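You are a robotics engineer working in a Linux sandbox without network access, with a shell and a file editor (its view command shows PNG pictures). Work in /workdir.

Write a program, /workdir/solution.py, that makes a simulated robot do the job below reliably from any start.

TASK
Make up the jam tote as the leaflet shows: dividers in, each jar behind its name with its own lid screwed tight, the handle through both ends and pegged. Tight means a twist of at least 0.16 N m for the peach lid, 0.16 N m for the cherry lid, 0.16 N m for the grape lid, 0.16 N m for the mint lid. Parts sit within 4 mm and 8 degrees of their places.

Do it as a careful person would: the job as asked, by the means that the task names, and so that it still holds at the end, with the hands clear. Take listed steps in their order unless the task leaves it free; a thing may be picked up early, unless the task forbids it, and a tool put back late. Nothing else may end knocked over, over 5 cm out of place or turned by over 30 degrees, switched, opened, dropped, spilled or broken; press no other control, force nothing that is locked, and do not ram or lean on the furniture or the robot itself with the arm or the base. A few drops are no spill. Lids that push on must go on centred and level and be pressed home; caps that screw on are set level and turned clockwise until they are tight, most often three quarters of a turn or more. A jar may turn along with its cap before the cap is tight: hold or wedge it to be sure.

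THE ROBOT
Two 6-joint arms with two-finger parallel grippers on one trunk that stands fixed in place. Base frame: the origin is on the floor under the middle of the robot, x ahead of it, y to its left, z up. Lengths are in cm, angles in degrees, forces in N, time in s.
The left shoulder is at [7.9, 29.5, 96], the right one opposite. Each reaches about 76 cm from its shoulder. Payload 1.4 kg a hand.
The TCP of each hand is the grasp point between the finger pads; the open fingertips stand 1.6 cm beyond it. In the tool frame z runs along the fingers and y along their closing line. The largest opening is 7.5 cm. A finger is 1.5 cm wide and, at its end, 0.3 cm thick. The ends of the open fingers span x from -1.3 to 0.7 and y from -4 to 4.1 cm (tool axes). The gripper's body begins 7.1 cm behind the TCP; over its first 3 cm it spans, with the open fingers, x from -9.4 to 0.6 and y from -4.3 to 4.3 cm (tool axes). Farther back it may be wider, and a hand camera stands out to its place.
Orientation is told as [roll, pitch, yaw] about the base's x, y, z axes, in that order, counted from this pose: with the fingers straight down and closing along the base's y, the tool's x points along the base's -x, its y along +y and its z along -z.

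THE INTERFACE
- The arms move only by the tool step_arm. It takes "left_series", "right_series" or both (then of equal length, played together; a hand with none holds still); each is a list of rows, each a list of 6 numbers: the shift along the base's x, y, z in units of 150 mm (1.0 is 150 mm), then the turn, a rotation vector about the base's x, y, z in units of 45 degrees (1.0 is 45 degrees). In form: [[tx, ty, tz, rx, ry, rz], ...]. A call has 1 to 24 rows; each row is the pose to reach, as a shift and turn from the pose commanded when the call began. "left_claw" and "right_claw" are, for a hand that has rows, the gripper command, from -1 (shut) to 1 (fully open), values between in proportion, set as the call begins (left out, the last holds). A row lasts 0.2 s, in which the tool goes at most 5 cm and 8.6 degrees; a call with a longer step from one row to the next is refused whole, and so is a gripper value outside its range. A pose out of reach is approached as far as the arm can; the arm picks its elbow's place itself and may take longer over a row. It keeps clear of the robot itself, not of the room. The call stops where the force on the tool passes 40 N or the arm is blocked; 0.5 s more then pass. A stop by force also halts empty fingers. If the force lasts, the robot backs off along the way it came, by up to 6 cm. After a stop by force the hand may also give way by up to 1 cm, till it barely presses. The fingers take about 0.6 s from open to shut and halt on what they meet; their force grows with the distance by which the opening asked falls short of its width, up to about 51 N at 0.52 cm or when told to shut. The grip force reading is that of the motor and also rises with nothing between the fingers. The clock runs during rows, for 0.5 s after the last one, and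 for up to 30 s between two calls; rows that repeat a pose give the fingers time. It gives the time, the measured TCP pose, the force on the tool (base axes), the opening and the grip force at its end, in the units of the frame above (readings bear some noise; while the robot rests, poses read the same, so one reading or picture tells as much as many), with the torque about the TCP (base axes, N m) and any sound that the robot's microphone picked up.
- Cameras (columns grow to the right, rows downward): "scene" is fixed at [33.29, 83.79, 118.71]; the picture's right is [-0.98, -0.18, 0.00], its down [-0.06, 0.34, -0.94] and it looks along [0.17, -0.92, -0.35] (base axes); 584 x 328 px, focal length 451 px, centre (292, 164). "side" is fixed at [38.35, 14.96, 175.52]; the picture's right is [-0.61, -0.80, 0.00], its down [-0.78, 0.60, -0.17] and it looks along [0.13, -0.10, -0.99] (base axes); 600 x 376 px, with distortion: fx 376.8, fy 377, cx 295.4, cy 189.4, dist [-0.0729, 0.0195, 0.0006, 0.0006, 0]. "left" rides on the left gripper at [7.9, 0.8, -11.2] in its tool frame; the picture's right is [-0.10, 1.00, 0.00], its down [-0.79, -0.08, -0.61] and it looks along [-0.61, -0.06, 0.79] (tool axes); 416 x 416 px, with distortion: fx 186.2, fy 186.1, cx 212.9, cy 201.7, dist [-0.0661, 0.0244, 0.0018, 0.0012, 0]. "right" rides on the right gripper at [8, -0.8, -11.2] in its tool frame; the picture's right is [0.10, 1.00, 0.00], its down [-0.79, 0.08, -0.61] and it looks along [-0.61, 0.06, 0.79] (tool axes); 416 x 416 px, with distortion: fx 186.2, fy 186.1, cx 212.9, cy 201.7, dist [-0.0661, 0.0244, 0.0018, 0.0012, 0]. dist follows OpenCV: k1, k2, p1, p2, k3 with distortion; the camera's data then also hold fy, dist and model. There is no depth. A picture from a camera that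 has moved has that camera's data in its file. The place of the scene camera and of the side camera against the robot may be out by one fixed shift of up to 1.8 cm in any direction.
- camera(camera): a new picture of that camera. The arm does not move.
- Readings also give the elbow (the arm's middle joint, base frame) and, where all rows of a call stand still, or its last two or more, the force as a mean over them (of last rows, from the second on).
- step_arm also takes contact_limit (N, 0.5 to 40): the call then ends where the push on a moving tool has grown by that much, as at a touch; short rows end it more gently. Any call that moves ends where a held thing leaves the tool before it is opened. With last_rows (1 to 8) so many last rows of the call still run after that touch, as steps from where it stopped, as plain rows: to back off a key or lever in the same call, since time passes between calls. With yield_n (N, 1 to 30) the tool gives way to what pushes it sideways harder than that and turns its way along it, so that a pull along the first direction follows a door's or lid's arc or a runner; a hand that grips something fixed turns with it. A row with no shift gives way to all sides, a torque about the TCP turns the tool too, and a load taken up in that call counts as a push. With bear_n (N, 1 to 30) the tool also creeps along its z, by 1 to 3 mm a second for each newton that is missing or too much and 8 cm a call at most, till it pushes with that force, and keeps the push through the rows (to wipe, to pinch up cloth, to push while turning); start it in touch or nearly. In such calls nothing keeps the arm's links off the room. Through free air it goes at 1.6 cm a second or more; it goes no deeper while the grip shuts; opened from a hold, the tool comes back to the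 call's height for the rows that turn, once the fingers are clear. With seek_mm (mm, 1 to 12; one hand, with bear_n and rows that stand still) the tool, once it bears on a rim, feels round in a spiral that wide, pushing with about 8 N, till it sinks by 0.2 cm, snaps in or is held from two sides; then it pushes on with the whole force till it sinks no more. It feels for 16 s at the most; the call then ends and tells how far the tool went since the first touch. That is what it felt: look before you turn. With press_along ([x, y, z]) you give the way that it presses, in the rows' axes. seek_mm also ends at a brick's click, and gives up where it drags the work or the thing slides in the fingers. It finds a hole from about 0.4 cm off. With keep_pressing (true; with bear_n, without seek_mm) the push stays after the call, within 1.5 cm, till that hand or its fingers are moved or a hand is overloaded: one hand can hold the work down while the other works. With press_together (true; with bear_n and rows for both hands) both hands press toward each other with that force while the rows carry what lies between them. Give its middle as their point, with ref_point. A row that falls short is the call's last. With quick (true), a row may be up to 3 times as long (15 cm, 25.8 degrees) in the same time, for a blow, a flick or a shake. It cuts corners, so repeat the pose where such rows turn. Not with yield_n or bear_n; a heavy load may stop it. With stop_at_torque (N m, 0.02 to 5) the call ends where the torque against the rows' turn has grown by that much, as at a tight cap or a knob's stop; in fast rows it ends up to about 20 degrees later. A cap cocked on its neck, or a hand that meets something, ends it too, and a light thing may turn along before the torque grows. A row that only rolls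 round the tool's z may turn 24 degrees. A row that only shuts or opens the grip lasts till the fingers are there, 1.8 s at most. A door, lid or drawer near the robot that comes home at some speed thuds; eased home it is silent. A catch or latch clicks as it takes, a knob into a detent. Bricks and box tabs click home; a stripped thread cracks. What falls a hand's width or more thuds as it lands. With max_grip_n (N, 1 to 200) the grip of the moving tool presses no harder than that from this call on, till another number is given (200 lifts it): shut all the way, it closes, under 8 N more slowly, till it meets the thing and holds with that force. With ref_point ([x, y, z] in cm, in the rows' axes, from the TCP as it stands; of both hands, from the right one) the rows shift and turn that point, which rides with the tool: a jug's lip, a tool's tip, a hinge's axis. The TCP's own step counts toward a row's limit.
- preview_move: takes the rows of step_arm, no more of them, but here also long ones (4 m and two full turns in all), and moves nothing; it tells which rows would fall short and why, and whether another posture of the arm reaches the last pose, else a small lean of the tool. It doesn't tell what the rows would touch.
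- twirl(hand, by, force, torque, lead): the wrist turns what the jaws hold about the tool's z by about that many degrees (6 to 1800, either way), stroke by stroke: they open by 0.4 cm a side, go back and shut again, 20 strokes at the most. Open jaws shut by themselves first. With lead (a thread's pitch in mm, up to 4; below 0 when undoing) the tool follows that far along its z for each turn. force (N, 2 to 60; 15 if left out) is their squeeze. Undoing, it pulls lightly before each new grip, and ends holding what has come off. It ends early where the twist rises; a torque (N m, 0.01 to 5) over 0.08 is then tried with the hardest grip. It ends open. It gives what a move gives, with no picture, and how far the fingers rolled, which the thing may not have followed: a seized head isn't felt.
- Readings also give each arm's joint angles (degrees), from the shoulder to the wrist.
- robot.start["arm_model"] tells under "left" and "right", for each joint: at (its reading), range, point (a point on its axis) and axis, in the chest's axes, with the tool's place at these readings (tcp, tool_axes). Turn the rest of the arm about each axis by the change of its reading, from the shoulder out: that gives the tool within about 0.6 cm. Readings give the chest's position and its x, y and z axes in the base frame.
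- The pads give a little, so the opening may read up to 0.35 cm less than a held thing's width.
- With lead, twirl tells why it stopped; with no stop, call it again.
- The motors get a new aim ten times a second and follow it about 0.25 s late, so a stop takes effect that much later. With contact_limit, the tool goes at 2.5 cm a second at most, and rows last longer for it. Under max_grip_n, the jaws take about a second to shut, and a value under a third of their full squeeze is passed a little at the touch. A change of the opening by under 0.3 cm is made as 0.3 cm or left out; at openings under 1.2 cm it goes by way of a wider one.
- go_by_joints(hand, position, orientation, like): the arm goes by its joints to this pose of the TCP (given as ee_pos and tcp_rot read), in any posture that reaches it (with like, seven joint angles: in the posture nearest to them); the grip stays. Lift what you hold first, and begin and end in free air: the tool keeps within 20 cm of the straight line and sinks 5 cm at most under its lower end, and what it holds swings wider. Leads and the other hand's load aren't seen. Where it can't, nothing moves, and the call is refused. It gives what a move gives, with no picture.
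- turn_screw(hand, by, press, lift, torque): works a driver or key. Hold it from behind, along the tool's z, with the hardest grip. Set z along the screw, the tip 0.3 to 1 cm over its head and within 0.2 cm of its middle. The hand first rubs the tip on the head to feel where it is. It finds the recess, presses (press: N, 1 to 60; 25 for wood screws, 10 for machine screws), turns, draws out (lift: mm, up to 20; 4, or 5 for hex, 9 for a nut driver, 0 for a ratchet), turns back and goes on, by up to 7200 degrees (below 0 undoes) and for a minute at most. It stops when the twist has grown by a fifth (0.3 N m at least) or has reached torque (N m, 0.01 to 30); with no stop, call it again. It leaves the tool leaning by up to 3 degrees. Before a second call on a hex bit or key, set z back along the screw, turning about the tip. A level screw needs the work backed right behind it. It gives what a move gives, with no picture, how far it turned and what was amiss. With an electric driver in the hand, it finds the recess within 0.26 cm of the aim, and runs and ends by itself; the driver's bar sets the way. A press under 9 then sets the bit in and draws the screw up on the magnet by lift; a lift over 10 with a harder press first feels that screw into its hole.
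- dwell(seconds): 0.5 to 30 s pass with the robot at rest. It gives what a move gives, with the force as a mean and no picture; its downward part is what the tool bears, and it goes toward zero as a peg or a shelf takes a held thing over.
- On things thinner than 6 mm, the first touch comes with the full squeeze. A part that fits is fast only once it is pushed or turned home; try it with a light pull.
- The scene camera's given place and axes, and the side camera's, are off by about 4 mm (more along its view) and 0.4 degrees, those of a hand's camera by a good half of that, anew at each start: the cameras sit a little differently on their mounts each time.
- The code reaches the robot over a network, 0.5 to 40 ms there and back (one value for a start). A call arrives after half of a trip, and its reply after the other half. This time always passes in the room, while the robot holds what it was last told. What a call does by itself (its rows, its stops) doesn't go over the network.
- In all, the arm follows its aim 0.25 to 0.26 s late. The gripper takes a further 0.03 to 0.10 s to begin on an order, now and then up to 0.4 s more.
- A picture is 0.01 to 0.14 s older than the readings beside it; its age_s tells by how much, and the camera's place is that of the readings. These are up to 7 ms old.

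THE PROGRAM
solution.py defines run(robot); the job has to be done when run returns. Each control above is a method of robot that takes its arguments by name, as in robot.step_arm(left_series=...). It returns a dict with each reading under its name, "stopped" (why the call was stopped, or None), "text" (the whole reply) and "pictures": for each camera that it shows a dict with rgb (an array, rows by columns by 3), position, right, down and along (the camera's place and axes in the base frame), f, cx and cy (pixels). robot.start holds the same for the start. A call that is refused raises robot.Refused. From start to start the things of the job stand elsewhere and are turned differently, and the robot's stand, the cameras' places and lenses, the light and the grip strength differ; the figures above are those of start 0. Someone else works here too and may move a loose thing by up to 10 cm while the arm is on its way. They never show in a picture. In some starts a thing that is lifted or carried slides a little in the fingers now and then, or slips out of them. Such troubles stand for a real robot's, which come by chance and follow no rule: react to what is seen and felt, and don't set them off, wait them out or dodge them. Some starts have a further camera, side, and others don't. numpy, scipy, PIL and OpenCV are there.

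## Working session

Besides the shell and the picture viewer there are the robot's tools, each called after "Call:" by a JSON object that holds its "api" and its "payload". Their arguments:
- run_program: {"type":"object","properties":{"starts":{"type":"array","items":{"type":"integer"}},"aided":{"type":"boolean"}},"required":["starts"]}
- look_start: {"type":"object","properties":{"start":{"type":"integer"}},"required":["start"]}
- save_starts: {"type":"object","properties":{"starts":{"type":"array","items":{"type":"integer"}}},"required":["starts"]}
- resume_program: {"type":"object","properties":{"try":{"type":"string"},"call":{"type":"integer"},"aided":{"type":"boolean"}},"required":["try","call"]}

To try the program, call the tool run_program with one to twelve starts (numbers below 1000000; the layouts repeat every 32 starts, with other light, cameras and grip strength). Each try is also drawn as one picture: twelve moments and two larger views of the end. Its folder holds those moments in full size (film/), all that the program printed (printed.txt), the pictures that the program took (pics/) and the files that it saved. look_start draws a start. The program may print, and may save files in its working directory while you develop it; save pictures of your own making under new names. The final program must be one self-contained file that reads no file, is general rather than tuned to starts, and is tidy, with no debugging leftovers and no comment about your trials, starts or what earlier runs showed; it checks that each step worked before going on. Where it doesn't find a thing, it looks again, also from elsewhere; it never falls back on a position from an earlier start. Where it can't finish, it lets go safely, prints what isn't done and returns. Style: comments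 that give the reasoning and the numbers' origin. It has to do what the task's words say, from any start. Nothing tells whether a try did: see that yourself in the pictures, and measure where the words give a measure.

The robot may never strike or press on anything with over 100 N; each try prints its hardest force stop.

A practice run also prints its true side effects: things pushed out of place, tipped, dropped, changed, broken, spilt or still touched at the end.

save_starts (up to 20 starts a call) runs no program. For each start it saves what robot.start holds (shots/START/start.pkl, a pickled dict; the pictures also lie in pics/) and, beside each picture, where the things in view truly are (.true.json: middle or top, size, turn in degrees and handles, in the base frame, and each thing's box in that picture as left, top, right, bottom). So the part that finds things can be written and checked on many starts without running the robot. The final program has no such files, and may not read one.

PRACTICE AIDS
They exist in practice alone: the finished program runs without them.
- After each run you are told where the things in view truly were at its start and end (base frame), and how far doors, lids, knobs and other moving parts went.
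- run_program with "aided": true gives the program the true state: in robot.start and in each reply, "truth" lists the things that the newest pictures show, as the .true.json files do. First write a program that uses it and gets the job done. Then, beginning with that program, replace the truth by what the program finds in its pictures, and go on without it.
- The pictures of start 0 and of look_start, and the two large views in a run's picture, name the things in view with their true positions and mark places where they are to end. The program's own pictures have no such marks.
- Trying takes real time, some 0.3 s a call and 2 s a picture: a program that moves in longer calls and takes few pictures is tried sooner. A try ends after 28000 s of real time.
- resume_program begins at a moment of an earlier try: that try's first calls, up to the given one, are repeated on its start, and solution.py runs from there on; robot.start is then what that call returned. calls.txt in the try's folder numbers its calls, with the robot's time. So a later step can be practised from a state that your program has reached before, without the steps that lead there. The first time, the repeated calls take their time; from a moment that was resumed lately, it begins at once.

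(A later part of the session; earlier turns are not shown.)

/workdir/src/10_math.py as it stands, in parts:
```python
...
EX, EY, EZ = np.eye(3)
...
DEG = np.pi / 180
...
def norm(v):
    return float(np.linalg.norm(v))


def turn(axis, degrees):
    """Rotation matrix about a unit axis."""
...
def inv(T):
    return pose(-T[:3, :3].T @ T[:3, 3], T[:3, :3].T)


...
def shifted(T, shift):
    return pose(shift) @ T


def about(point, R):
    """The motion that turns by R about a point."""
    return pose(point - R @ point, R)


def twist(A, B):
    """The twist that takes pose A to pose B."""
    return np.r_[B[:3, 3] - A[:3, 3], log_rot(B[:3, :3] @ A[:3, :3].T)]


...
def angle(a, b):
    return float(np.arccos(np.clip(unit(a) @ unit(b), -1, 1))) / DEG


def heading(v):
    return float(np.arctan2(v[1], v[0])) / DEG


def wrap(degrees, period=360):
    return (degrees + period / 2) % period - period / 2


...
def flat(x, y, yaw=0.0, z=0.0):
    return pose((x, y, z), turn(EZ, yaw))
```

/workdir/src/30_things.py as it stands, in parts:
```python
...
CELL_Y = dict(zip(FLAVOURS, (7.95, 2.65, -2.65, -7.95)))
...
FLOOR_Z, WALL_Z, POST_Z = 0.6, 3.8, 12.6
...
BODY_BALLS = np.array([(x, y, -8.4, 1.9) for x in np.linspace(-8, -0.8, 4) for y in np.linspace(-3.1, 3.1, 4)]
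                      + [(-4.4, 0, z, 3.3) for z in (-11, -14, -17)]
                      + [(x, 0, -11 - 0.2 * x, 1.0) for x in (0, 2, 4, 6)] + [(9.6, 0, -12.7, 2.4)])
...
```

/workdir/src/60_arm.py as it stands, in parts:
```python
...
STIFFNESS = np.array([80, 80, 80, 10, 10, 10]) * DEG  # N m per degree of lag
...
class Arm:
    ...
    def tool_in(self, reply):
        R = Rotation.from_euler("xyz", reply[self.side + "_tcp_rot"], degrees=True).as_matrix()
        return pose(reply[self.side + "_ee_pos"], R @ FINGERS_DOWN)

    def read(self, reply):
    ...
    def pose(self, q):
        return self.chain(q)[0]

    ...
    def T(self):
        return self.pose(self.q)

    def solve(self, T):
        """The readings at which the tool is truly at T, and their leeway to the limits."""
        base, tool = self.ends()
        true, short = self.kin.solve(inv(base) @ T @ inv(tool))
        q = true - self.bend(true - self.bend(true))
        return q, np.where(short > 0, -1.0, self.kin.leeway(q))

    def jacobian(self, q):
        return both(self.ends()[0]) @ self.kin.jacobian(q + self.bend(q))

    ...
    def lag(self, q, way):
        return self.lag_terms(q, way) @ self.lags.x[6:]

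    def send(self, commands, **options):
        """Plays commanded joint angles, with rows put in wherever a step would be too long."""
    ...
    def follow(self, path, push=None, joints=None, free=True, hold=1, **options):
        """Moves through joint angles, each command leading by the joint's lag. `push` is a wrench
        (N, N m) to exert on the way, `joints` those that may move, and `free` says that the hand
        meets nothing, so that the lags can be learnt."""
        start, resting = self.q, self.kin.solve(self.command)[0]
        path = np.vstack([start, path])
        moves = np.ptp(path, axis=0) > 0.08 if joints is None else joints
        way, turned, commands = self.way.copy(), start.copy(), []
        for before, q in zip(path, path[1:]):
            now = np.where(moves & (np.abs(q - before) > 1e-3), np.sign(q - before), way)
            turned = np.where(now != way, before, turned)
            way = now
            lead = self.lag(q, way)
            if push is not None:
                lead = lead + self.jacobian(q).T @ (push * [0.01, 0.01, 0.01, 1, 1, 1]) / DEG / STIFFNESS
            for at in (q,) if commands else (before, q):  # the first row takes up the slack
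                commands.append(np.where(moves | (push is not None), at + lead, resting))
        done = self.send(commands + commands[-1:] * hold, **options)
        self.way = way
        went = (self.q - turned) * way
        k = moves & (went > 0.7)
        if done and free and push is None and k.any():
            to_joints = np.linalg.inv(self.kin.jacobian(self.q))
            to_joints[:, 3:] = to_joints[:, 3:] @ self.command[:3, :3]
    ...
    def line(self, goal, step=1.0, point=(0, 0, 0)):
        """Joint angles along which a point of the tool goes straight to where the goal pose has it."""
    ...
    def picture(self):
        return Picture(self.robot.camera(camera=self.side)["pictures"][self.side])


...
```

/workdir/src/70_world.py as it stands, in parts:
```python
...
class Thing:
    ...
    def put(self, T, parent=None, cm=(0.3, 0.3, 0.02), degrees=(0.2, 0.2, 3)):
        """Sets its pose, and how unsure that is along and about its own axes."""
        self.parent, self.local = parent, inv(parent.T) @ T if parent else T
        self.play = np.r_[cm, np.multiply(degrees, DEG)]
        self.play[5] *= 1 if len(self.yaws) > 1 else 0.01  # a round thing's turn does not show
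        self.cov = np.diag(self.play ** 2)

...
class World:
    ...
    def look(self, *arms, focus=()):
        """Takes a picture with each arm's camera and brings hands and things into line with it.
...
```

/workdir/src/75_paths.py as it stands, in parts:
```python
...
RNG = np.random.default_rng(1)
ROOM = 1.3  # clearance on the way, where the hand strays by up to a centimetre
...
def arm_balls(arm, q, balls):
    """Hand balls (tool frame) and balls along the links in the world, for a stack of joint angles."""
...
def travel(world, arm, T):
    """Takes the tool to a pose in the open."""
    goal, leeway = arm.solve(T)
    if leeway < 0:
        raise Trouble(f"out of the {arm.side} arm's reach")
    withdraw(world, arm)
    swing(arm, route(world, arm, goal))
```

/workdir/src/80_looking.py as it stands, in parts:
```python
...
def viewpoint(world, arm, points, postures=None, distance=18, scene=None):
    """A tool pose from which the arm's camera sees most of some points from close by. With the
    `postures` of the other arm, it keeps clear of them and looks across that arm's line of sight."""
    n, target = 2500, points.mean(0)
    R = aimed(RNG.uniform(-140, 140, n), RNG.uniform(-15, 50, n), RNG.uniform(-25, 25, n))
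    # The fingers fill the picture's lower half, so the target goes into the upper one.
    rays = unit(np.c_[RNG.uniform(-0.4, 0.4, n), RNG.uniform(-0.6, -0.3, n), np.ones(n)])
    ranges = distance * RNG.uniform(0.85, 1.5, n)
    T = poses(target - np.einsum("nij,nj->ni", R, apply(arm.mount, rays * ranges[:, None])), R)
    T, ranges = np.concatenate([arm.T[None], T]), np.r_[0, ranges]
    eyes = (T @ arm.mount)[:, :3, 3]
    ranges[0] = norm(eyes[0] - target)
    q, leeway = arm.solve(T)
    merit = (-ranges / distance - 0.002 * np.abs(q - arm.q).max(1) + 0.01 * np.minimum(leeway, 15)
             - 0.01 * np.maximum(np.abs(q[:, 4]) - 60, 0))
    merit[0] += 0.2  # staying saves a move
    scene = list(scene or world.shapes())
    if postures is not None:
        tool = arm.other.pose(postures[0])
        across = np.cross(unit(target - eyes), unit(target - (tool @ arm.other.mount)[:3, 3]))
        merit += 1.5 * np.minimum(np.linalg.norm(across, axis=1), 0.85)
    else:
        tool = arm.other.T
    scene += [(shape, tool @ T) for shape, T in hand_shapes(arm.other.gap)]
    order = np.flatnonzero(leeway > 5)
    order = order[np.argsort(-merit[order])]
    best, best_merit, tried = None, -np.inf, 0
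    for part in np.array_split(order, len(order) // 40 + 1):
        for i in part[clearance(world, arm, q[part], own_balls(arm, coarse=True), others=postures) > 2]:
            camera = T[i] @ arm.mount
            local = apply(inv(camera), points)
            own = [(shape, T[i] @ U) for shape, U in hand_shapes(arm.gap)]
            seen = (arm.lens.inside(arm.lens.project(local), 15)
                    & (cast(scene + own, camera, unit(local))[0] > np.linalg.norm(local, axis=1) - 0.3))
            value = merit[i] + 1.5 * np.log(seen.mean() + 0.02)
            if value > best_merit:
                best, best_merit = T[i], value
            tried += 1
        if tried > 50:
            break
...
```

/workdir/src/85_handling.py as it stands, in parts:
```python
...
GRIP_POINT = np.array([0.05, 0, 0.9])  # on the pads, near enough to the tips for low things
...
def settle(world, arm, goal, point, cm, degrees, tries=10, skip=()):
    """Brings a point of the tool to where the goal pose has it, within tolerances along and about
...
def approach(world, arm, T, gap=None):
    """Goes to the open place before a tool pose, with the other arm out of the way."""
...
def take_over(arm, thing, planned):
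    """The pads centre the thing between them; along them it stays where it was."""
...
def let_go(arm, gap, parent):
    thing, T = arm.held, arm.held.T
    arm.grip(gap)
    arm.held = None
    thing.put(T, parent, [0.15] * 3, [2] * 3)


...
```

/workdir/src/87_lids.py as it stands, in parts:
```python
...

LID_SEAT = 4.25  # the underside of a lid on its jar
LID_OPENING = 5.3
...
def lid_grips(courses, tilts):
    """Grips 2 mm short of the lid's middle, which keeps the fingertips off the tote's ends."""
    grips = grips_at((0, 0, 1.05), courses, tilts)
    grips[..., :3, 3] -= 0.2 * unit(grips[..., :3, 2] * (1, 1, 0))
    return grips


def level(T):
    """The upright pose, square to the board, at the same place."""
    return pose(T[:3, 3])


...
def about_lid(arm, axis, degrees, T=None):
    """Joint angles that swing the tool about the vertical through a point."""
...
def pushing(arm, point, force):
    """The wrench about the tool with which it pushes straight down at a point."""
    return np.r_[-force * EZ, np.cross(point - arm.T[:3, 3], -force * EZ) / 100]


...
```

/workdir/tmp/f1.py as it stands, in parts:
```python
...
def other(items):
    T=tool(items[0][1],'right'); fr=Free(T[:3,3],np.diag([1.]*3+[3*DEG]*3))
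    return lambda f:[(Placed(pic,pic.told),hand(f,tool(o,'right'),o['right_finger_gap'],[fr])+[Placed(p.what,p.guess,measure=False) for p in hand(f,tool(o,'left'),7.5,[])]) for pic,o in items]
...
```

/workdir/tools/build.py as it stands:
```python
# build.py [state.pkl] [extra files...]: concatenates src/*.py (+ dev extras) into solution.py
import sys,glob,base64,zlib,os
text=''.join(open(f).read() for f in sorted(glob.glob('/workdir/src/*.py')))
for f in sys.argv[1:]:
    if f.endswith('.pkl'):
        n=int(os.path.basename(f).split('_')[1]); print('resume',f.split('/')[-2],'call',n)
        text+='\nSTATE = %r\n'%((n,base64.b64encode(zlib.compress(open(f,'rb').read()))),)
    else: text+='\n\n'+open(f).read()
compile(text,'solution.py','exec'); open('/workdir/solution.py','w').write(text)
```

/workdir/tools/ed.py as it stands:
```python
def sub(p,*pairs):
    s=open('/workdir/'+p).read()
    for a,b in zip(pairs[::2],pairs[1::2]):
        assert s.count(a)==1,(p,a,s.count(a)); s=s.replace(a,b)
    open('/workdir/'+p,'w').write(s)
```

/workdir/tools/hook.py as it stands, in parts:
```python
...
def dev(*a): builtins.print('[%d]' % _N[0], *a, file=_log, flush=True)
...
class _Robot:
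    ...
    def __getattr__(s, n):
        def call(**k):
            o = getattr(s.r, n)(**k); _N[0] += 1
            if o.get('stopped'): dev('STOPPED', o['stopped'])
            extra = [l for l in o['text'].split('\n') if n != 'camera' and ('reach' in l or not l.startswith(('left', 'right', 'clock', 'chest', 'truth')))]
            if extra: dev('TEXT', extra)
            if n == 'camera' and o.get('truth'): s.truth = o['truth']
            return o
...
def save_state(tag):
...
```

View /workdir/runs/014_start0/film.png

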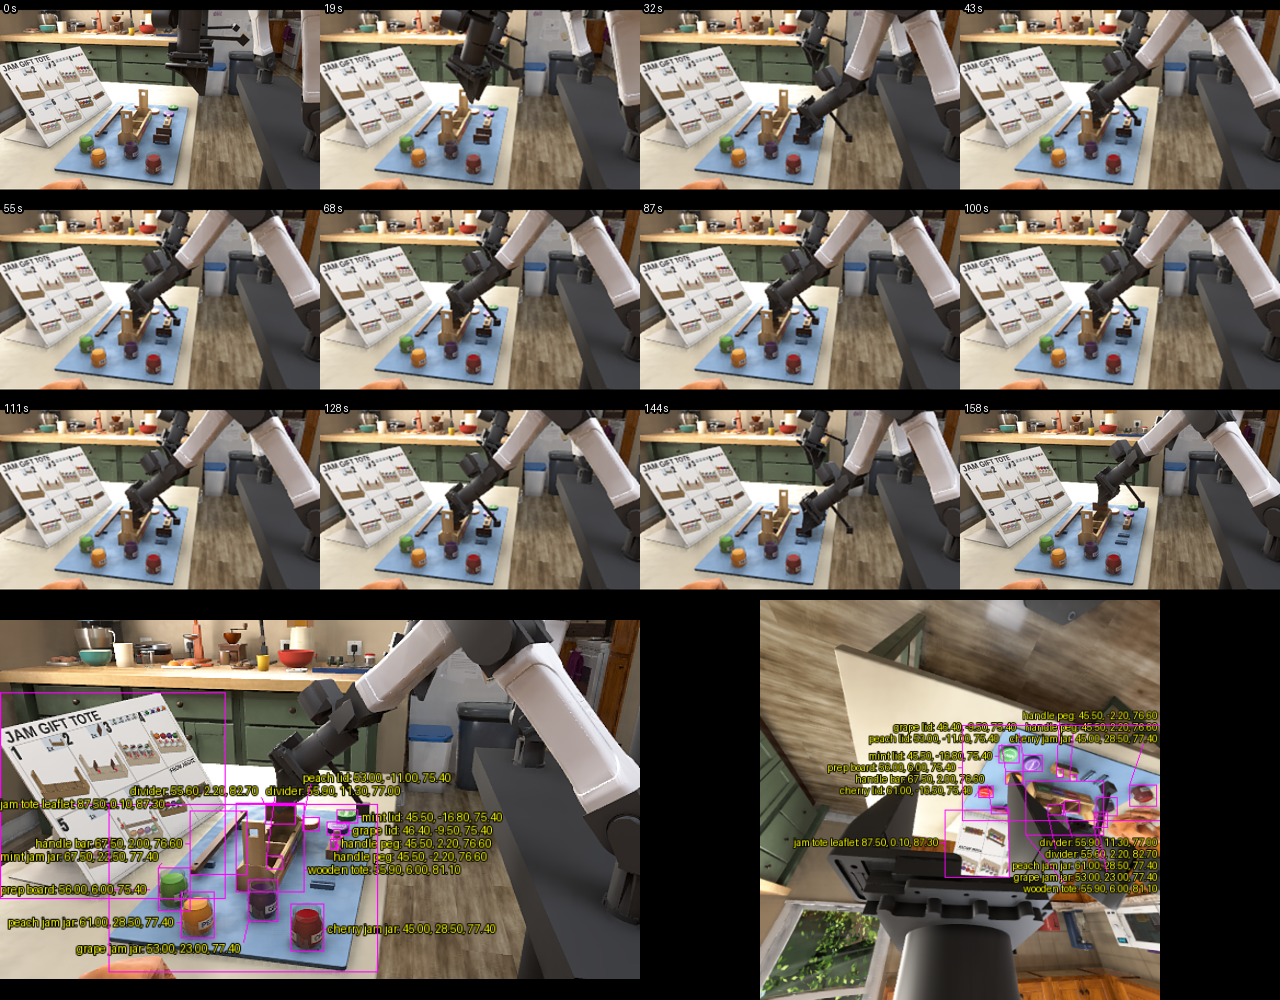

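```bash
cd /workdir && cat > tmp/e1.py <<'EOF'
exec(open('/workdir/tools/ed.py').read())
sub('src/80_looking.py',
'''n, target = 2500, points.mean(0)''','''n, target = 8000, points.mean(0)''',
'''RNG.uniform(-0.4, 0.4, n), RNG.uniform(-0.6, -0.3, n)''','''RNG.uniform(-0.55, 0.55, n), RNG.uniform(-0.7, -0.25, n)''',
'''RNG.uniform(0.85, 1.5, n)''','''RNG.uniform(0.85, 1.9, n)''',
'''    order = np.flatnonzero(leeway > 5)
    order = order[np.argsort(-merit[order])]
''','''    order = np.flatnonzero(leeway > 5)
    # A first sieve with a few balls leaves out what is plainly too near the other arm.
    centres, sizes = arm_balls(arm.other, arm.other.q if postures is None else postures, BODY_BALLS)
    for ball in BODY_BALLS[[0, 3, 12, 15, -1]]:
        gaps = cdist(T[order] @ np.r_[ball[:3], 1] @ np.eye(4, 3), centres.reshape(-1, 3)) - np.tile(sizes, len(centres))
        order = order[gaps.min(1) > ball[3] + 3]
    order = order[np.argsort(-merit[order])]
''',
'''others=postures) > 2]''','''others=postures) > ROOM + 0.5]''')
EOF
python3 tmp/e1.py && python3 tools/build.py runs/014_start0/state_0082_divider.pkl tools/hook.py; tail -n 15 runs/014_start0/calls.txt
```

```text
resume 014_start0 call 82
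79 133.1 s step_arm
80 135.8 s step_arm
81 135.8 s camera
82 135.9 s camera
83 138.5 s step_arm
84 141.0 s step_arm
85 141.0 s camera
86 143.5 s step_arm
87 143.6 s camera
88 145.9 s step_arm
89 147.8 s step_arm
90 150.0 s step_arm
91 152.4 s step_arm
92 155.9 s step_arm
93 158.3 s step_arm
```

Call:
{"api": "resume_program", "payload": {"try": "014_start0", "call": 82, "aided": true}}

```text
start 0: the program ran to its end; ended at 697 s after 304 calls; force stops 0; side effects: none; picture: runs/015_start0/film.png
truly, at the start (base frame, cm): divider middle [45.5, 13.5, 76.4], turned -90.0 degrees; divider middle [45.5, 8.5, 76.4], turned -90.0 degrees; peach jam jar middle [61.0, 28.5, 77.4], turned -90.0 degrees; cherry jam jar middle [45.0, 28.5, 77.4], turned -90.0 degrees; grape jam jar middle [53.0, 23.0, 77.4], turned -90.0 degrees; mint jam jar middle [67.5, 22.5, 77.4], turned -90.0 degrees; handle bar middle [67.5, 2.0, 76.6], turned -90.0 degrees; handle peg middle [45.5, 2.2, 76.6], turned -90.0 degrees; handle peg middle [45.5, -2.2, 76.6], turned -90.0 degrees; peach lid middle [53.0, -11.0, 75.4], turned -90.0 degrees; cherry lid middle [61.0, -16.5, 75.4], turned -90.0 degrees; grape lid middle [46.4, -9.5, 75.4], turned -173.0 degrees; mint lid middle [45.5, -16.8, 75.4], turned -90.0 degrees; wooden tote middle [56.0, 6.0, 81.1], turned -90.0 degrees; prep board middle [56.0, 6.0, 75.4], turned -90.0 degrees; orange t-shirt middle [61.1, 49.3, 77.2], its own corners (two of the hem, then the upper outer ends) [[61.6, 41.4, 74.1], [60.7, 48.6, 74.1], [70.9, 54.2, 74.1], [53.4, 43.8, 74.1]], the middle of its top edge [63.3, 57.7, 74.5], 21% lying open
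truly, at the end (base frame, cm): divider middle [55.8, 11.3, 77.0], turned -91.0 degrees; divider middle [55.5, 0.7, 77.0], turned -91.0 degrees; peach jam jar middle [55.6, 14.0, 78.0], turned -56.0 degrees; cherry jam jar middle [55.5, 8.7, 78.0], turned -142.0 degrees; grape jam jar middle [55.4, 3.3, 78.0], turned 154.0 degrees; mint jam jar middle [55.8, -2.2, 78.0], turned -150.0 degrees; handle bar middle [67.5, 2.0, 76.6], turned -90.0 degrees; handle peg middle [45.5, 2.2, 76.6], turned -90.0 degrees; handle peg middle [45.5, -2.2, 76.6], turned -90.0 degrees; peach lid middle [53.0, -11.0, 75.4], turned -90.0 degrees; cherry lid middle [61.0, -16.5, 75.4], turned -90.0 degrees; grape lid middle [55.4, 3.3, 80.3], turned -104.0 degrees; mint lid middle [45.5, -16.8, 75.4], turned -90.0 degrees; wooden tote middle [55.7, 6.0, 81.1], turned -91.0 degrees; prep board middle [56.0, 6.0, 75.4], turned -90.0 degrees; jam tote leaflet middle [87.5, 0.1, 87.3], turned -99.0 degrees
divider True [ 0.06 -0.02  0.01  0.17 -0.32 -0.43] (0.6632201092831193, 34)
peach jar True [-0.24 -0.02  0.02  0.14 -0.12 -0.2 ] (0.6806361707356298, 73)
mint jar True [-0.24  0.11 -0.01  0.02 -0.13  0.01] (0.6268240409737811, 114)
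grape jar True [-0.12  0.21 -0.01  0.43 -0.16  0.12] (0.47572640908223957, 75)
cherry jar True [-0.25  0.06 -0.02  0.09  0.16  0.02] (0.6648978848037962, 66)
```

```bash
cd /workdir; grep -v '^\[[0-9]*\] look' runs/015_start0/dev.txt | cut -c1-330 | awk 'NR<200' | grep -v settle | head -120
```

```text
[84] travel calls 1 0.0s left at [-11.15   2.49   6.63] course -0 tilt 50 q [-36. -63. 111.  -1. -24. -22.] err [0.02 0.03 0.04]
[89] pick calls 7 1.2s left divider gap 0.31
[90] travel calls 1 0.0s right at [-23.87 -38.46  26.2 ] course 12 tilt 15 q [ -7. -99.  91.  81.  -8. -15.] err [ 0.35 -0.   -0.01]
[91] travel calls 1 0.0s left at [-0.71 -3.77  9.67] course -1 tilt 50 q [-34. -46.  73.  19. -23. -21.] err [ 0.06  0.09 -0.14]
[93] travel calls 2 0.0s right at [ -5.38 -21.59  11.11] course -2 tilt 28 q [ 10. -59.  81.  39. -16.  23.] err [ 0.02  0.04 -0.02]
[109] set_in calls 14 1.9s 
[110] press_home calls 1 0.0s (np.True_, array([ 0.06,  0.01,  0.07,  0.  , -0.13,  0.2 ]))
[114] PRINT divider True [ 0.06 -0.02  0.01  0.17 -0.32 -0.43] (0.6632201092831193, 34)
[114] STATE divider
[117] travel calls 2 0.3s left at [ 4.51 22.29  9.23] course 25 tilt 45 q [ -5. -48.  75.  22. -19. -19.] err [ 0.13 -0.17  0.16]
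[125] pick calls 11 1.0s left peach jar gap 3.84
[127] travel calls 2 1.7s left at [-1.83  7.62 12.18] course 60 tilt 45 q [-28. -30.  31.  89. -42. -85.] err [ 0.25 -0.03  0.6 ]
[136] set_in calls 7 0.9s 
[137] press_home calls 1 0.0s (np.True_, array([-0.2 , -0.02,  0.1 ,  0.16,  0.57, -0.2 ]))
[141] PRINT peach jar True [-0.24 -0.02  0.02  0.14 -0.12 -0.2 ] (0.6806361707356298, 73)
[141] STATE jar
[143] travel calls 1 0.1s left at [10.93 16.77  9.23] course -25 tilt 45 q [ -3. -35.  49.  32.  18.  19.] err [ 0.02 -0.2  -0.21]
[149] pick calls 8 0.8s left mint jar gap 3.71
[150] travel calls 1 0.1s left at [-1.64 -4.66 12.16] course -66 tilt 45 q [-24. -45.  63.  36.  31.  35.] err [ 0.52 -0.43  1.07]
[151] travel calls 1 0.0s right at [ -3.92 -16.93   6.14] course -62 tilt 24 q [ 15. -52.  84.  30.  -7.  82.] err [-0.05 -0.09 -0.05]
[164] set_in calls 11 1.2s 
[165] press_home calls 1 0.0s (np.True_, array([-0.3 ,  0.04,  0.02,  0.16,  0.62,  0.01]))
[169] PRINT mint jar True [-0.24  0.11 -0.01  0.02 -0.13  0.01] (0.6268240409737811, 114)
[169] STATE jar
[171] travel calls 1 0.6s left at [-3.61 17.02  9.23] course -5 tilt 45 q [ -9. -65. 103.   6.  -0.   1.] err [-0.03  0.2  -0.13]
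[178] pick calls 9 1.7s left grape jar gap 3.81
[179] travel calls 1 1.5s left at [-1.8  -1.11 12.04] course -41 tilt 45 q [-24. -53.  77.  24.  15.  14.] err [ 0.47 -0.23  0.54]
[180] travel calls 1 0.1s right at [ -6.47 -13.32  11.19] course -2 tilt 38 q [ 27. -63.  91.  22.   6.  34.] err [ 0.17 -0.03  0.17]
[191] set_in calls 9 2.3s 
[192] press_home calls 1 0.0s (np.True_, array([-0.09,  0.17,  0.03,  0.33,  0.24,  0.12]))
[196] PRINT grape jar True [-0.12  0.21 -0.01  0.43 -0.16  0.12] (0.47572640908223957, 75)
[196] STATE jar
[199] travel calls 2 0.3s left at [-12.8   22.5    7.89] course 0 tilt 25 q [ -2. -71. 106.  30.   1.   1.] err [-0.1   0.02 -0.12]
[206] pick calls 10 1.4s left cherry jar gap 3.84
[207] travel calls 1 0.3s left at [-0.34  2.96 13.77] course -51 tilt 25 q [-20. -35.  33.  71.  15.  30.] err [ 0.22 -0.01  0.48]
[233] set_in calls 24 6.7s 
[234] press_home calls 1 0.0s (np.True_, array([-0.25,  0.02, -0.01,  0.26,  0.59,  0.02]))
[238] PRINT cherry jar True [-0.25  0.06 -0.02  0.09  0.16  0.02] (0.6648978848037962, 66)
[238] STATE jar
[240] travel calls 1 0.0s right at [-23.87 -38.46  26.2 ] course 12 tilt 15 q [ -8. -98.  89.  81.  -7. -16.] err [-0.12  0.02 -0.2 ]
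[241] travel calls 1 0.1s left at [-11.53 -15.15   3.91] course -40 tilt 25 q [-45. -32.  48.  48.   1.  -2.] err [-0.08  0.19 -0.2 ]
[249] pick calls 11 1.3s left grape lid gap 4.42
[250] travel calls 1 0.1s left at [-2.46 -2.87 10.27] course 12 tilt 24 q [-30. -30.  29.  72. -13. -38.] err [-0.25 -0.07 -0.07]
[252] travel calls 2 0.0s right at [ -3.41 -18.83  14.08] course 30 tilt 48 q [ 15. -68.  96.  13. -16.  -3.] err [ 0.04 -0.1   0.05]
[278] dip [-0.16  0.04  4.62] [-13.14   7.61  -3.04  -1.96  -3.84  -0.69] [-4.7  3.2  1.6]
[279] dip [-0.16  0.02  4.6 ] [-2.32  0.85 -2.79 -0.31 -0.97 -0.15] [-1.4  0.2  4.6]
[280] dip [-0.16  0.06  4.59] [-4.33  1.98 -3.13 -0.59 -1.52 -0.24] [-0.2 -0.3  4.9]
[282] on [-0.09 -0.    4.63 -0.91 -0.07 87.13]
[282] TRUTH grape jam jar [55.6, 3.6, 78.0] yaw -123.0 tilt 0; grape lid [55.6, 3.6, 80.6] yaw -121.0 tilt 0; wooden tote [55.8, 6.1, 81.1] yaw -90.0 tilt 0;
[285] stroke -70.0 turned -70.0 lid moved [-0.12 -0.   -0.16] w [-25.05  11.89 -10.17  -3.49  -6.59   0.91] read [-4.3  1.4  5.5] [0.03, -0.14, 0.0] gap 4.42
[287] TRUTH grape jam jar [55.6, 3.6, 78.0] yaw -123.0 tilt 0; grape lid [55.6, 3.6, 80.6] yaw -121.0 tilt 0; wooden tote [55.8, 6.1, 81.1] yaw -90.0 tilt 0;
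[287] STATE lid
[287] arc right 35 80.0 10.0
[290] travel calls 2 0.2s left at [-26.11  25.5   26.2 ] course -8 tilt 15 q [   5. -100.   92.   84.    6.   15.] err [-0.05 -0.31 -0.2 ]
[291] travel calls 1 0.1s right at [-1.07 -5.96 12.97] course 80 tilt 35 q [ 26. -32.  30.  66. -30. -44.] err [-0.03  0.11  0.24]
[295] lid in jar [-0.13  0.03  4.57]
[295] TRUTH grape jam jar [55.6, 3.6, 78.0] yaw -129.0 tilt 0; grape lid [55.6, 3.6, 80.5] yaw 169.0 tilt 0; wooden tote [55.8, 6.1, 81.1] yaw -90.0 tilt 0;
[299] stroke -70.0 turned -70.0 lid moved [-0.19 -0.07 -0.33] w [ 5.58  4.55 -4.62 -1.09  1.53 -0.37] read [-3.  -2.8  5.4] [0.07, -0.07, 0.03] gap 4.45
[301] total -69.98474075121372
[307] lid in jar [-0.12 -0.07  4.48]
[307] TRUTH grape jam jar [55.6, 3.4, 78.0] yaw -135.0 tilt 0; grape lid [55.6, 3.4, 80.5] yaw 99.0 tilt 0; wooden tote [55.8, 6.1, 81.1] yaw -90.0 tilt 0;
[311] stroke -70.0 turned -69.8 lid moved [-0.28 -0.07 -0.38] w [-3.54 -2.96 -6.02  0.68 -1.03  0.23] read [-2.5 -2.3  5.4] [0.12, -0.06, 0.07] gap 4.45
[313] total -139.73986743096262
[317] lid in jar [-0.15 -0.17  4.29]
[317] TRUTH grape jam jar [55.5, 3.3, 78.0] yaw -145.0 tilt 0; grape lid [55.5, 3.3, 80.4] yaw 28.0 tilt 0; wooden tote [55.8, 6.1, 81.1] yaw -90.0 tilt 0;
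[321] stroke -70.0 turned -69.8 lid moved [-0.1  -0.12 -0.3 ] w [-1.35 -0.69 -5.71  0.15 -0.36 -0.  ] read [-3.2 -3.1  6.1] [0.07, -0.06, 0.04] gap 4.42
[323] total -209.54325302662951
[329] lid in jar [-0.11 -0.34  4.21]
[329] TRUTH grape jam jar [55.6, 3.1, 78.0] yaw -156.0 tilt 0; grape lid [55.6, 3.1, 80.3] yaw -41.0 tilt 0; wooden tote [55.8, 6.1, 81.1] yaw -90.0 tilt 0;
[333] stroke -70.0 turned -69.9 lid moved [-0.07 -0.05 -0.27] w [ 1.89  1.66 -5.27 -0.46  0.51 -0.15] read [-1.7 -2.4  5.9] [0.04, -0.03, 0.07] gap 4.45
[335] total -279.44235876690533
[339] lid in jar [-0.12 -0.4   4.16]
[339] TRUTH grape jam jar [55.4, 3.1, 78.0] yaw 134.0 tilt 0; grape lid [55.4, 3.1, 80.3] yaw -112.0 tilt 0; wooden tote [55.7, 6.0, 81.1] yaw -91.0 tilt 0;
[343] stroke -70.0 turned -69.7 lid moved [-0.12  0.22 -0.24] w [-5.2  -4.64 -5.92  0.98 -1.37  0.33] read [-3.7 -1.7  6.2] [0.06, -0.06, 0.04] gap 4.45
[345] total -349.1544094220011
[348] lid in jar [-0.11 -0.26  4.11]
[348] TRUTH grape jam jar [55.4, 3.2, 78.0] yaw 65.0 tilt 0; grape lid [55.4, 3.2, 80.3] yaw 179.0 tilt 0; wooden tote [55.7, 6.0, 81.1] yaw -91.0 tilt 0;
[352] stroke -70.0 turned -69.6 lid moved [-0.12  0.24 -0.23] w [-6.73 -6.   -6.21  1.31 -1.8   0.43] read [-3.1 -1.4  5.6] [0.03, -0.09, 0.06] gap 4.42
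[354] total -418.7175142462672
[358] lid in jar [-0.11 -0.08  4.07]
[358] TRUTH grape jam jar [55.4, 3.4, 78.0] yaw -5.0 tilt 0; grape lid [55.4, 3.4, 80.3] yaw 109.0 tilt 0; wooden tote [55.7, 6.0, 81.1] yaw -91.0 tilt 0;
[362] stroke -70.0 turned -69.8 lid moved [-0.1   0.13 -0.25] w [-1.35 -1.67 -5.44  0.32 -0.31  0.1 ] read [-1.  -1.9  6. ] [0.02, 0.0, 0.05] gap 4.42
[364] total -488.4714392103232
[368] lid in jar [-0.05 -0.05  4.02]
[368] TRUTH grape jam jar [55.4, 3.4, 78.0] yaw -75.0 tilt 0; grape lid [55.4, 3.4, 80.3] yaw 39.0 tilt 0; wooden tote [55.7, 6.0, 81.1] yaw -91.0 tilt 0;
[371] STOPPED stopped in row 24 (right hand): the arm was blocked; the commanded pose is now the measured one
[371] TEXT ['stops so far: 1', 'stopped in row 24 (right hand): the arm was blocked; the commanded pose is now the measured one']
[371] stroke -70.0 turned -68.9 lid moved [-0.23 -0.06 -0.17] w [-19.76 -18.86   0.01   4.39  -5.12   1.72] read [-2.9 -0.7  6.1] [0.02, 0.06, 0.0] gap 4.45
[372] TEXT ['stops so far: 1']
[373] TEXT ['stops so far: 1']
[373] total -557.3423112442157
[374] TEXT ['stops so far: 1']
[375] TEXT ['stops so far: 1']
[377] TEXT ['stops so far: 1']
[378] TEXT ['stops so far: 1']
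[379] TEXT ['stops so far: 1']
[379] lid in jar [-0.12 -0.23  3.9 ]
[379] TRUTH grape jam jar [55.4, 3.3, 78.0] yaw -130.0 tilt 0; grape lid [55.4, 3.3, 80.3] yaw -28.0 tilt 0; wooden tote [55.7, 6.0, 81.1] yaw -91.0 tilt 0;
[380] TEXT ['stops so far: 1']
[381] TEXT ['stops so far: 1']
[382] TEXT ['stops so far: 1']
[383] TEXT ['stops so far: 1']
[383] stroke -70.0 turned -68.8 lid moved [-0.91  0.12 -0.88] w [ -1.44  -3.14 -16.92   0.53  -0.6    0.15] read [-1.5 -1.  18. ] [0.04, -0.04, 0.08] gap 4.45
[384] TEXT ['stops so far: 1']
[385] TEXT ['stops so far: 1']
[385] total -626.1069080328808
[386] TEXT ['stops so far: 1']
[386] STATE end
```

```bash
cd /workdir
cat > tmp/e1.py <<'EOF'
exec(open('/workdir/tools/ed.py').read())
sub('src/60_arm.py',
'''        (N, N m) to exert on the way, `joints` those that may move, and `free` says that the hand
        meets nothing, so that the lags can be learnt."""
        start, resting = self.q, self.kin.solve(self.command)[0]
''','''        (N, N m) to exert, or one for each row; `joints` are those that may move, and `free` says
        that the hand meets nothing, so that the lags can be learnt."""
        start, resting = self.q, self.kin.solve(self.command)[0]
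        pushes = np.broadcast_to(0 if push is None else push, (len(path), 6)) * [0.01, 0.01, 0.01, 1, 1, 1] / DEG
''',
'''        for before, q in zip(path, path[1:]):''','''        for before, q, wrench in zip(path, path[1:], pushes):''',
'''            lead = self.lag(q, way)
            if push is not None:
                lead = lead + self.jacobian(q).T @ (push * [0.01, 0.01, 0.01, 1, 1, 1]) / DEG / STIFFNESS
''','''            lead = self.lag(q, way) + self.jacobian(q).T @ wrench * (1 / STIFFNESS + self.errors["sag"])
''')
sub('tools/hook.py',"""not l.startswith(('left', 'right', 'clock', 'chest', 'truth')))]""","""not l.startswith(('left', 'right', 'clock', 'chest', 'truth', 'stop')))]""")
sub('src/87_lids.py','LID_SEAT = 4.25','LID_SEAT = 4.3')
EOF
python3 tmp/e1.py
cat > tmp/x1.py <<'EOF'
def rel(world, f):
    t = {t['name']: t for t in world.robot.truth or []}
    j, l = t.get(f + ' jam jar'), t.get(f + ' lid')
    dev('REL', j and l and (wrap(l['yaw'] - j['yaw']), j['yaw'], j['centre'], l['centre'], l['tilt']), t['wooden tote']['centre'], t['wooden tote']['yaw'])
def stroke2(world, arm, lid, jar, degrees, force, **opt):
    axis, start = lid.T[:3, 3], arm.T
    shares = np.r_[0, 0, np.linspace(0, 1, 17)[1:], 1, 1, 1]
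    load = np.r_[0.3, 0.6, 0.85, np.ones(15), 0.6, 0.2, 0]
    Ts = np.array([about(axis, turn(EZ, u * degrees)) @ start for u in shares])
    q = arm.solve(Ts)[0]
    push = np.array([np.r_[-force * k * EZ, np.cross(axis - T[:3, 3], -force * k * EZ) / 100] for k, T in zip(load, Ts)])
    if opt:
        arm.follow(q[:4], push=push[:4], hold=0)
        dev('pressed', arm.force, arm.reply[arm.side + '_wrist_torque'])
        arm.q = q[3]
        arm.follow(q[4:], push=push[4:], hold=0, **opt)
    else:
        arm.follow(q, push=push, hold=0)
    dev('stroke', force, opt, 'turned %.1f' % (twist(start, arm.T)[5] / DEG), 'lid moved', lid.T[:3, 3] - axis, 'read', arm.force, arm.reply[arm.side + '_wrist_torque'], 'gap', arm.gap)
    let_go(arm, LID_OPENING, jar)
def series(world, flavour, plan):
    lid, jar, tote = world.lids[flavour], world.jars[flavour], world.tote
    arm, start, end, tilt = world.right, 75, 20, 35
    seat = lambda: pose(tote.T @ np.r_[0, CELL_Y[flavour], FLOOR_Z + LID_SEAT, 1] @ np.eye(4, 3))
    grip = lambda: pose(np.r_[lid.T[:2, 3], seat()[2, 3]]) @ lid_grips([start], [tilt])[0, 0]
    if abs(angle(arm.T[:3, 2], -EZ) - tilt) > 3 or norm(twist(arm.T, grip())[:3]) > 4:
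        approach(world, arm, grip(), LID_OPENING)
        arm.follow(arm.line(grip(), 0.8), hold=2)
    for force, opt in plan:
        back = wrap(start - heading(np.cross(arm.T[:3, 1], EZ)))
        if back > 4:
            arm.follow(about_lid(arm, lid.T[:3, 3], back, about(lid.T[:3, 3], turn(EZ, -back)) @ grip()), hold=2)
        world.look(arm, focus=[lid]); rel(world, flavour)
        if force is None:
            save_state('seated'); continue
        settle(world, arm, grip(), GRIP_POINT, (0.15, 0.15, 0.15), (2.5, 2.5, 4), 3)
        arm.grip(0, 200, rows=4)
        take_over(arm, lid, inv(grip()) @ lid.T)
        stroke2(world, arm, lid, jar, end - start, force, **opt)
    world.look(arm, focus=[lid]); rel(world, flavour)
    dev([t for t in world.robot.truth if 'grape' in t['name']])
def work(world):
    series(world, 'grape', [(6, {})] * 4 + [(None, {})] + [(n, {}) for n in (6, 10, 14, 18, 22, 26, 30, 34)])
EOF
python3 tools/build.py runs/015_start0/state_0287_lid.pkl tools/hook.py tmp/x1.py; head -3 runs/015_start0/calls.txt; tail -n 2 runs/015_start0/calls.txt
```

```text
resume 015_start0 call 287
1 2.4 s step_arm
2 2.4 s camera
3 4.5 s step_arm
385 694.6 s step_arm
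386 697.4 s step_arm
```

Call:
{"api": "resume_program", "payload": {"try": "015_start0", "call": 287, "aided": true}}

```text
start 0: the program ran to its end; ended at 711 s after 95 calls; force stops 0; side effects: w jam grape lid is still touched; w jam mint is still touched; picture: runs/016_start0/film.png
truly, at the start (base frame, cm): divider middle [45.5, 13.5, 76.4], turned -90.0 degrees; divider middle [45.5, 8.5, 76.4], turned -90.0 degrees; peach jam jar middle [61.0, 28.5, 77.4], turned -90.0 degrees; cherry jam jar middle [45.0, 28.5, 77.4], turned -90.0 degrees; grape jam jar middle [53.0, 23.0, 77.4], turned -90.0 degrees; mint jam jar middle [67.5, 22.5, 77.4], turned -90.0 degrees; handle bar middle [67.5, 2.0, 76.6], turned -90.0 degrees; handle peg middle [45.5, 2.2, 76.6], turned -90.0 degrees; handle peg middle [45.5, -2.2, 76.6], turned -90.0 degrees; peach lid middle [53.0, -11.0, 75.4], turned -90.0 degrees; cherry lid middle [61.0, -16.5, 75.4], turned -90.0 degrees; grape lid middle [46.4, -9.5, 75.4], turned -173.0 degrees; mint lid middle [45.5, -16.8, 75.4], turned -90.0 degrees; wooden tote middle [56.0, 6.0, 81.1], turned -90.0 degrees; prep board middle [56.0, 6.0, 75.4], turned -90.0 degrees; orange t-shirt middle [61.1, 49.3, 77.2], its own corners (two of the hem, then the upper outer ends) [[61.6, 41.4, 74.1], [60.7, 48.6, 74.1], [70.9, 54.2, 74.1], [53.4, 43.8, 74.1]], the middle of its top edge [63.3, 57.7, 74.5], 21% lying open
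truly, at the end (base frame, cm): divider middle [55.7, 11.3, 77.0], turned -92.0 degrees; divider middle [55.3, 0.6, 77.0], turned -92.0 degrees; peach jam jar middle [55.5, 14.0, 78.0], turned -56.0 degrees; cherry jam jar middle [55.4, 8.7, 78.0], turned -142.0 degrees; grape jam jar middle [55.2, 3.1, 78.0], turned -150.0 degrees; mint jam jar middle [55.3, -2.2, 78.0], turned -141.0 degrees; handle bar middle [67.5, 2.0, 76.6], turned -90.0 degrees; handle peg middle [45.5, 2.2, 76.6], turned -90.0 degrees; handle peg middle [45.5, -2.2, 76.6], turned -90.0 degrees; peach lid middle [53.0, -11.0, 75.4], turned -90.0 degrees; cherry lid middle [61.0, -16.5, 75.4], turned -90.0 degrees; grape lid middle [55.2, 3.1, 80.3], turned -58.0 degrees; mint lid middle [45.5, -16.8, 75.4], turned -90.0 degrees; wooden tote middle [55.6, 6.0, 81.1], turned -92.0 degrees; prep board middle [56.0, 6.0, 75.4], turned -90.0 degrees; jam tote leaflet middle [87.5, 0.1, 87.3], turned -99.0 degrees
```

```bash
cd /workdir; grep -v '^\[[0-9]*\] look' runs/016_start0/dev.txt | grep -v settle | cut -c1-900
```

```text
[290] travel calls 2 0.2s left at [-26.11  25.5   26.2 ] course -8 tilt 15 q [   5. -101.   92.   84.    5.   15.] err [ 0.01 -0.26 -0.24]
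[291] travel calls 1 0.0s right at [-1.39 -5.89 12.71] course 75 tilt 35 q [ 27. -36.  38.  59. -28. -39.] err [-0.01  0.08 -0.06]
[293] REL (-62.0, -129.0, [55.6, 3.6, 78.0], [55.6, 3.6, 80.5], 0) [55.8, 6.1, 81.1] -90.0
[297] stroke 6 {} turned -55.1 lid moved [-0.09 -0.17 -0.09] read [-3.8 -3.2  0.5] [0.02, -0.02, 0.05] gap 4.45
[300] REL (-108.0, -138.0, [55.6, 3.4, 78.0], [55.6, 3.4, 80.5], 0) [55.8, 6.1, 81.1] -90.0
[304] stroke 6 {} turned -54.8 lid moved [-0.17  0.08 -0.08] read [-2.3 -2.7  0.1] [0.04, -0.02, 0.03] gap 4.45
[307] REL (-159.0, -142.0, [55.6, 3.4, 78.0], [55.6, 3.4, 80.4], 0) [55.8, 6.1, 81.1] -90.0
[312] stroke 6 {} turned -55.0 lid moved [-0.17 -0.09 -0.09] read [-0.9 -1.6  1.4] [0.03, 0.0, 0.06] gap 4.45
[315] REL (162.0, -159.0, [55.6, 3.3, 78.0], [55.6, 3.3, 80.4], 0) [55.8, 6.1, 81.1] -90.0
[320] stroke 6 {} turned -55.0 lid moved [-0.05 -0.13 -0.16] read [-4.1 -3.8  0. ] [0.02, 0.0, 0.05] gap 4.45
[323] REL (118.0, -170.0, [55.5, 3.1, 78.0], [55.5, 3.1, 80.3], 0) [55.8, 6.1, 81.1] -91.0
[323] STATE seated
[324] REL (118.0, -170.0, [55.5, 3.1, 78.0], [55.5, 3.1, 80.3], 0) [55.8, 6.1, 81.1] -91.0
[328] stroke 6 {} turned -55.2 lid moved [ 0.37 -0.06 -0.04] read [-2.  -2.2 -0.5] [-0.02, 0.0, 0.09] gap 4.42
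[331] REL (116.0, 137.0, [56.0, 3.1, 78.0], [56.0, 3.1, 80.3], 0) [55.8, 6.1, 81.1] -91.0
[336] stroke 10 {} turned -54.6 lid moved [-0.27  0.35 -0.04] read [-2.6 -0.5  0.8] [-0.02, 0.04, 0.05] gap 4.42
[339] REL (112.0, 87.0, [55.7, 3.4, 78.0], [55.7, 3.4, 80.3], 0) [55.8, 6.1, 81.1] -91.0
[344] stroke 14 {} turned -55.0 lid moved [-0.24 -0.33 -0.07] read [-0.4 -0.6  2.4] [0.02, 0.09, 0.04] gap 4.42
[347] REL (106.0, 38.0, [55.5, 3.2, 78.0], [55.5, 3.2, 80.3], 0) [55.8, 6.1, 81.1] -91.0
[349] stroke 18 {} turned -54.7 lid moved [-0.14  0.07 -0.07] read [-1.9 -2.4  2. ] [0.05, 0.05, 0.02] gap 4.45
[352] REL (104.0, -15.0, [55.5, 3.2, 78.0], [55.5, 3.2, 80.3], 0) [55.8, 6.1, 81.1] -91.0
[358] stroke 22 {} turned -55.2 lid moved [-0.04 -0.12 -0.15] read [-3.2 -3.8  3.1] [0.1, 0.09, 0.07] gap 4.45
[361] REL (93.0, -58.0, [55.4, 3.1, 78.0], [55.4, 3.1, 80.3], 0) [55.7, 6.0, 81.1] -91.0
[366] STOPPED stopped in row 22 (right hand): the arm was blocked; the commanded pose is now the measured one
[366] stroke 26 {} turned -49.4 lid moved [-0.11  0.04 -0.28] read [ 0.8 -0.5  3.6] [-0.02, 0.08, -0.06] gap 4.45
[369] REL (92.0, -99.0, [55.4, 3.4, 78.0], [55.4, 3.4, 80.3], 1) [55.7, 6.0, 81.1] -91.0
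[374] STOPPED stopped in row 20 (right hand): the arm was blocked; the commanded pose is now the measured one
[374] stroke 30 {} turned -42.8 lid moved [-0.73 -0.12 -0.52] read [-1.4 -2.   3.5] [-0.01, 0.07, -0.02] gap 4.39
[377] REL (92.0, -128.0, [55.4, 3.6, 78.0], [55.3, 3.6, 80.3], 1) [55.7, 6.0, 81.1] -91.0
[380] STOPPED stopped in row 16 (right hand): the arm was blocked; the commanded pose is now the measured one
[380] stroke 34 {} turned -23.4 lid moved [-0.48 -0.57 -0.59] read [-3.5 -2.   1.8] [0.03, -0.02, -0.09] gap 4.42
[382] REL (92.0, -150.0, [55.2, 3.1, 78.0], [55.2, 3.1, 80.3], 0) [55.6, 6.0, 81.1] -92.0
[382] [{'name': 'grape jam jar', 'centre': [55.2, 3.1, 78.0], 'size': [4.4, 4.4, 5.2], 'yaw': -150.0, 'tilt': 0, 'foot_top_z': [75.4, 80.6]}, {'name': 'grape lid', 'centre': [55.2, 3.1, 80.3], 'size': [4.6, 4.6, 1.2], 'yaw': -58.0, 'tilt': 0, 'foot_top_z': [79.7, 80.9]}]
[382] STATE end
```

```bash
cd /workdir && cat > tmp/x2.py <<'EOF'
def work(world):
    lid, jar, tote = world.lids['grape'], world.jars['grape'], world.tote
    arm = world.right
    grip = lambda c, t: level(lid.T) @ lid_grips([c], [t])[0, 0]
    settle(world, arm, grip(75, 35), GRIP_POINT, (0.15, 0.15, 0.15), (2.5, 2.5, 4), 3)
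    arm.grip(0, 200, rows=4)
    lid.put(lid.T, jar); local = inv(arm.T) @ jar.T
    arm.held = jar; jar.put(jar.T, arm, [0.15] * 3, [2] * 3)
    arm.follow(arm.line(shifted(arm.T, (0, 0, 4.5)), 0.8), free=False)
    goal = pose((-9.6, -15.5, 0)) @ flat(0, 0, heading(jar.T[:3, 0]) - 50)
    travel(world, arm, shifted(goal, (0, 0, 4)) @ inv(jar.local))
    world.look(arm)
    arm.follow(arm.line(goal @ inv(jar.local), 0.8), free=False, hold=2)
    arm.follow([arm.q], push=np.r_[0, 0, -3, 0, 0, 0])
    let_go(arm, 6, None)
    arm.follow([arm.q], push=np.zeros(6))
    approach(world, arm, grip(60, 0), 6)
    world.look(arm, focus=[jar, lid])
    arm.follow(arm.line(grip(60, 0), 0.8), hold=2)
    world.look(arm, focus=[jar, lid]); rel(world, 'grape')
    settle(world, arm, grip(60, 0), GRIP_POINT, (0.1, 0.1, 0.15), (1, 1, 4), 5)
    save_state('vertical')
    def report(tag):
        lag = arm.kin.solve(arm.command)[0] - arm.kin.solve(arm.tool_in(arm.reply))[0]
        dev(tag, 'lag', lag, 'q6 %.1f' % arm.q[5], arm.force, arm.reply['right_wrist_torque'])
    roll = np.arange(6) == 5
    for d in (4, 4, -4, -4, 4):
        arm.follow([arm.q + d * roll], joints=roll); report('free %d' % d)
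    arm.grip(0, 200, rows=4)
    q0 = arm.q.copy(); push = pushing(arm, lid.T[:3, 3], 22)
    arm.follow([q0] * 3, push=np.outer((0.4, 0.8, 1), push), hold=0); report('pressed')
    c0 = arm.kin.solve(arm.command)[0]
    for k in range(1, 14):
        arm.send([c0 + (4 * k - 2) * roll, c0 + 4 * k * roll]); report('turn %d' % k)
        arm.picture(); rel(world, 'grape')
    arm.send([arm.kin.solve(arm.command)[0]] * 5); report('rest')
    arm.send([c0 + 52 * roll + u * (q0 - c0) for u in (0.5, 1)]); arm.grip(6)
EOF
python3 tools/build.py runs/016_start0/state_0323_seated.pkl tools/hook.py tmp/x1.py tmp/x2.py
```

```text
resume 016_start0 call 323
```

Call:
{"api": "resume_program", "payload": {"try": "016_start0", "call": 323, "aided": true}}

```text
start 0: the program ran to its end; ended at 588 s after 6 calls; force stops 0; side effects: w jam grape lid is still touched; picture: runs/017_start0/film.png
truly, at the start (base frame, cm): divider middle [45.5, 13.5, 76.4], turned -90.0 degrees; divider middle [45.5, 8.5, 76.4], turned -90.0 degrees; peach jam jar middle [61.0, 28.5, 77.4], turned -90.0 degrees; cherry jam jar middle [45.0, 28.5, 77.4], turned -90.0 degrees; grape jam jar middle [53.0, 23.0, 77.4], turned -90.0 degrees; mint jam jar middle [67.5, 22.5, 77.4], turned -90.0 degrees; handle bar middle [67.5, 2.0, 76.6], turned -90.0 degrees; handle peg middle [45.5, 2.2, 76.6], turned -90.0 degrees; handle peg middle [45.5, -2.2, 76.6], turned -90.0 degrees; peach lid middle [53.0, -11.0, 75.4], turned -90.0 degrees; cherry lid middle [61.0, -16.5, 75.4], turned -90.0 degrees; grape lid middle [46.4, -9.5, 75.4], turned -173.0 degrees; mint lid middle [45.5, -16.8, 75.4], turned -90.0 degrees; wooden tote middle [56.0, 6.0, 81.1], turned -90.0 degrees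; prep board middle [56.0, 6.0, 75.4], turned -90.0 degrees; orange t-shirt middle [61.1, 49.3, 77.2], its own corners (two of the hem, then the upper outer ends) [[61.6, 41.4, 74.1], [60.7, 48.6, 74.1], [70.9, 54.2, 74.1], [53.4, 43.8, 74.1]], the middle of its top edge [63.3, 57.7, 74.5], 21% lying open
truly, at the end (base frame, cm): divider middle [55.8, 11.3, 77.0], turned -91.0 degrees; divider middle [55.7, 0.7, 77.0], turned -91.0 degrees; peach jam jar middle [55.6, 14.0, 78.0], turned -55.0 degrees; cherry jam jar middle [55.6, 8.8, 78.0], turned -141.0 degrees; grape jam jar middle [54.6, 1.1, 84.3], turned -170.0 degrees; mint jam jar middle [55.6, -2.1, 78.0], turned -139.0 degrees; handle bar middle [67.5, 2.0, 76.6], turned -90.0 degrees; handle peg middle [45.5, 2.2, 76.6], turned -90.0 degrees; handle peg middle [45.5, -2.2, 76.6], turned -90.0 degrees; peach lid middle [53.0, -11.0, 75.4], turned -90.0 degrees; cherry lid middle [61.0, -16.5, 75.4], turned -90.0 degrees; grape lid middle [54.7, 1.1, 86.7], turned -52.0 degrees; mint lid middle [45.5, -16.8, 75.4], turned -90.0 degrees; wooden tote middle [55.8, 6.1, 81.1], turned -91.0 degrees; prep board middle [56.0, 6.0, 75.4], turned -90.0 degrees; jam tote leaflet middle [87.5, 0.1, 87.3], turned -99.0 degrees
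^^^^^^^^^^^^^^^^^^^^^^^^^^^^^^^^^^^^^^^^^^
  File "solution.py", line 1877, in g
    try: r = f(*a, **k)
             ~^^^^^^^^^
  File "solution.py", line 1322, in travel
    swing(arm, route(world, arm, goal))
               ~~~~~^^^^^^^^^^^^^^^^^^
  File "solution.py", line 1296, in route
    raise Trouble(f"no free way for the {arm.side} arm")
<run_path>.Trouble: no free way for the right arm
```

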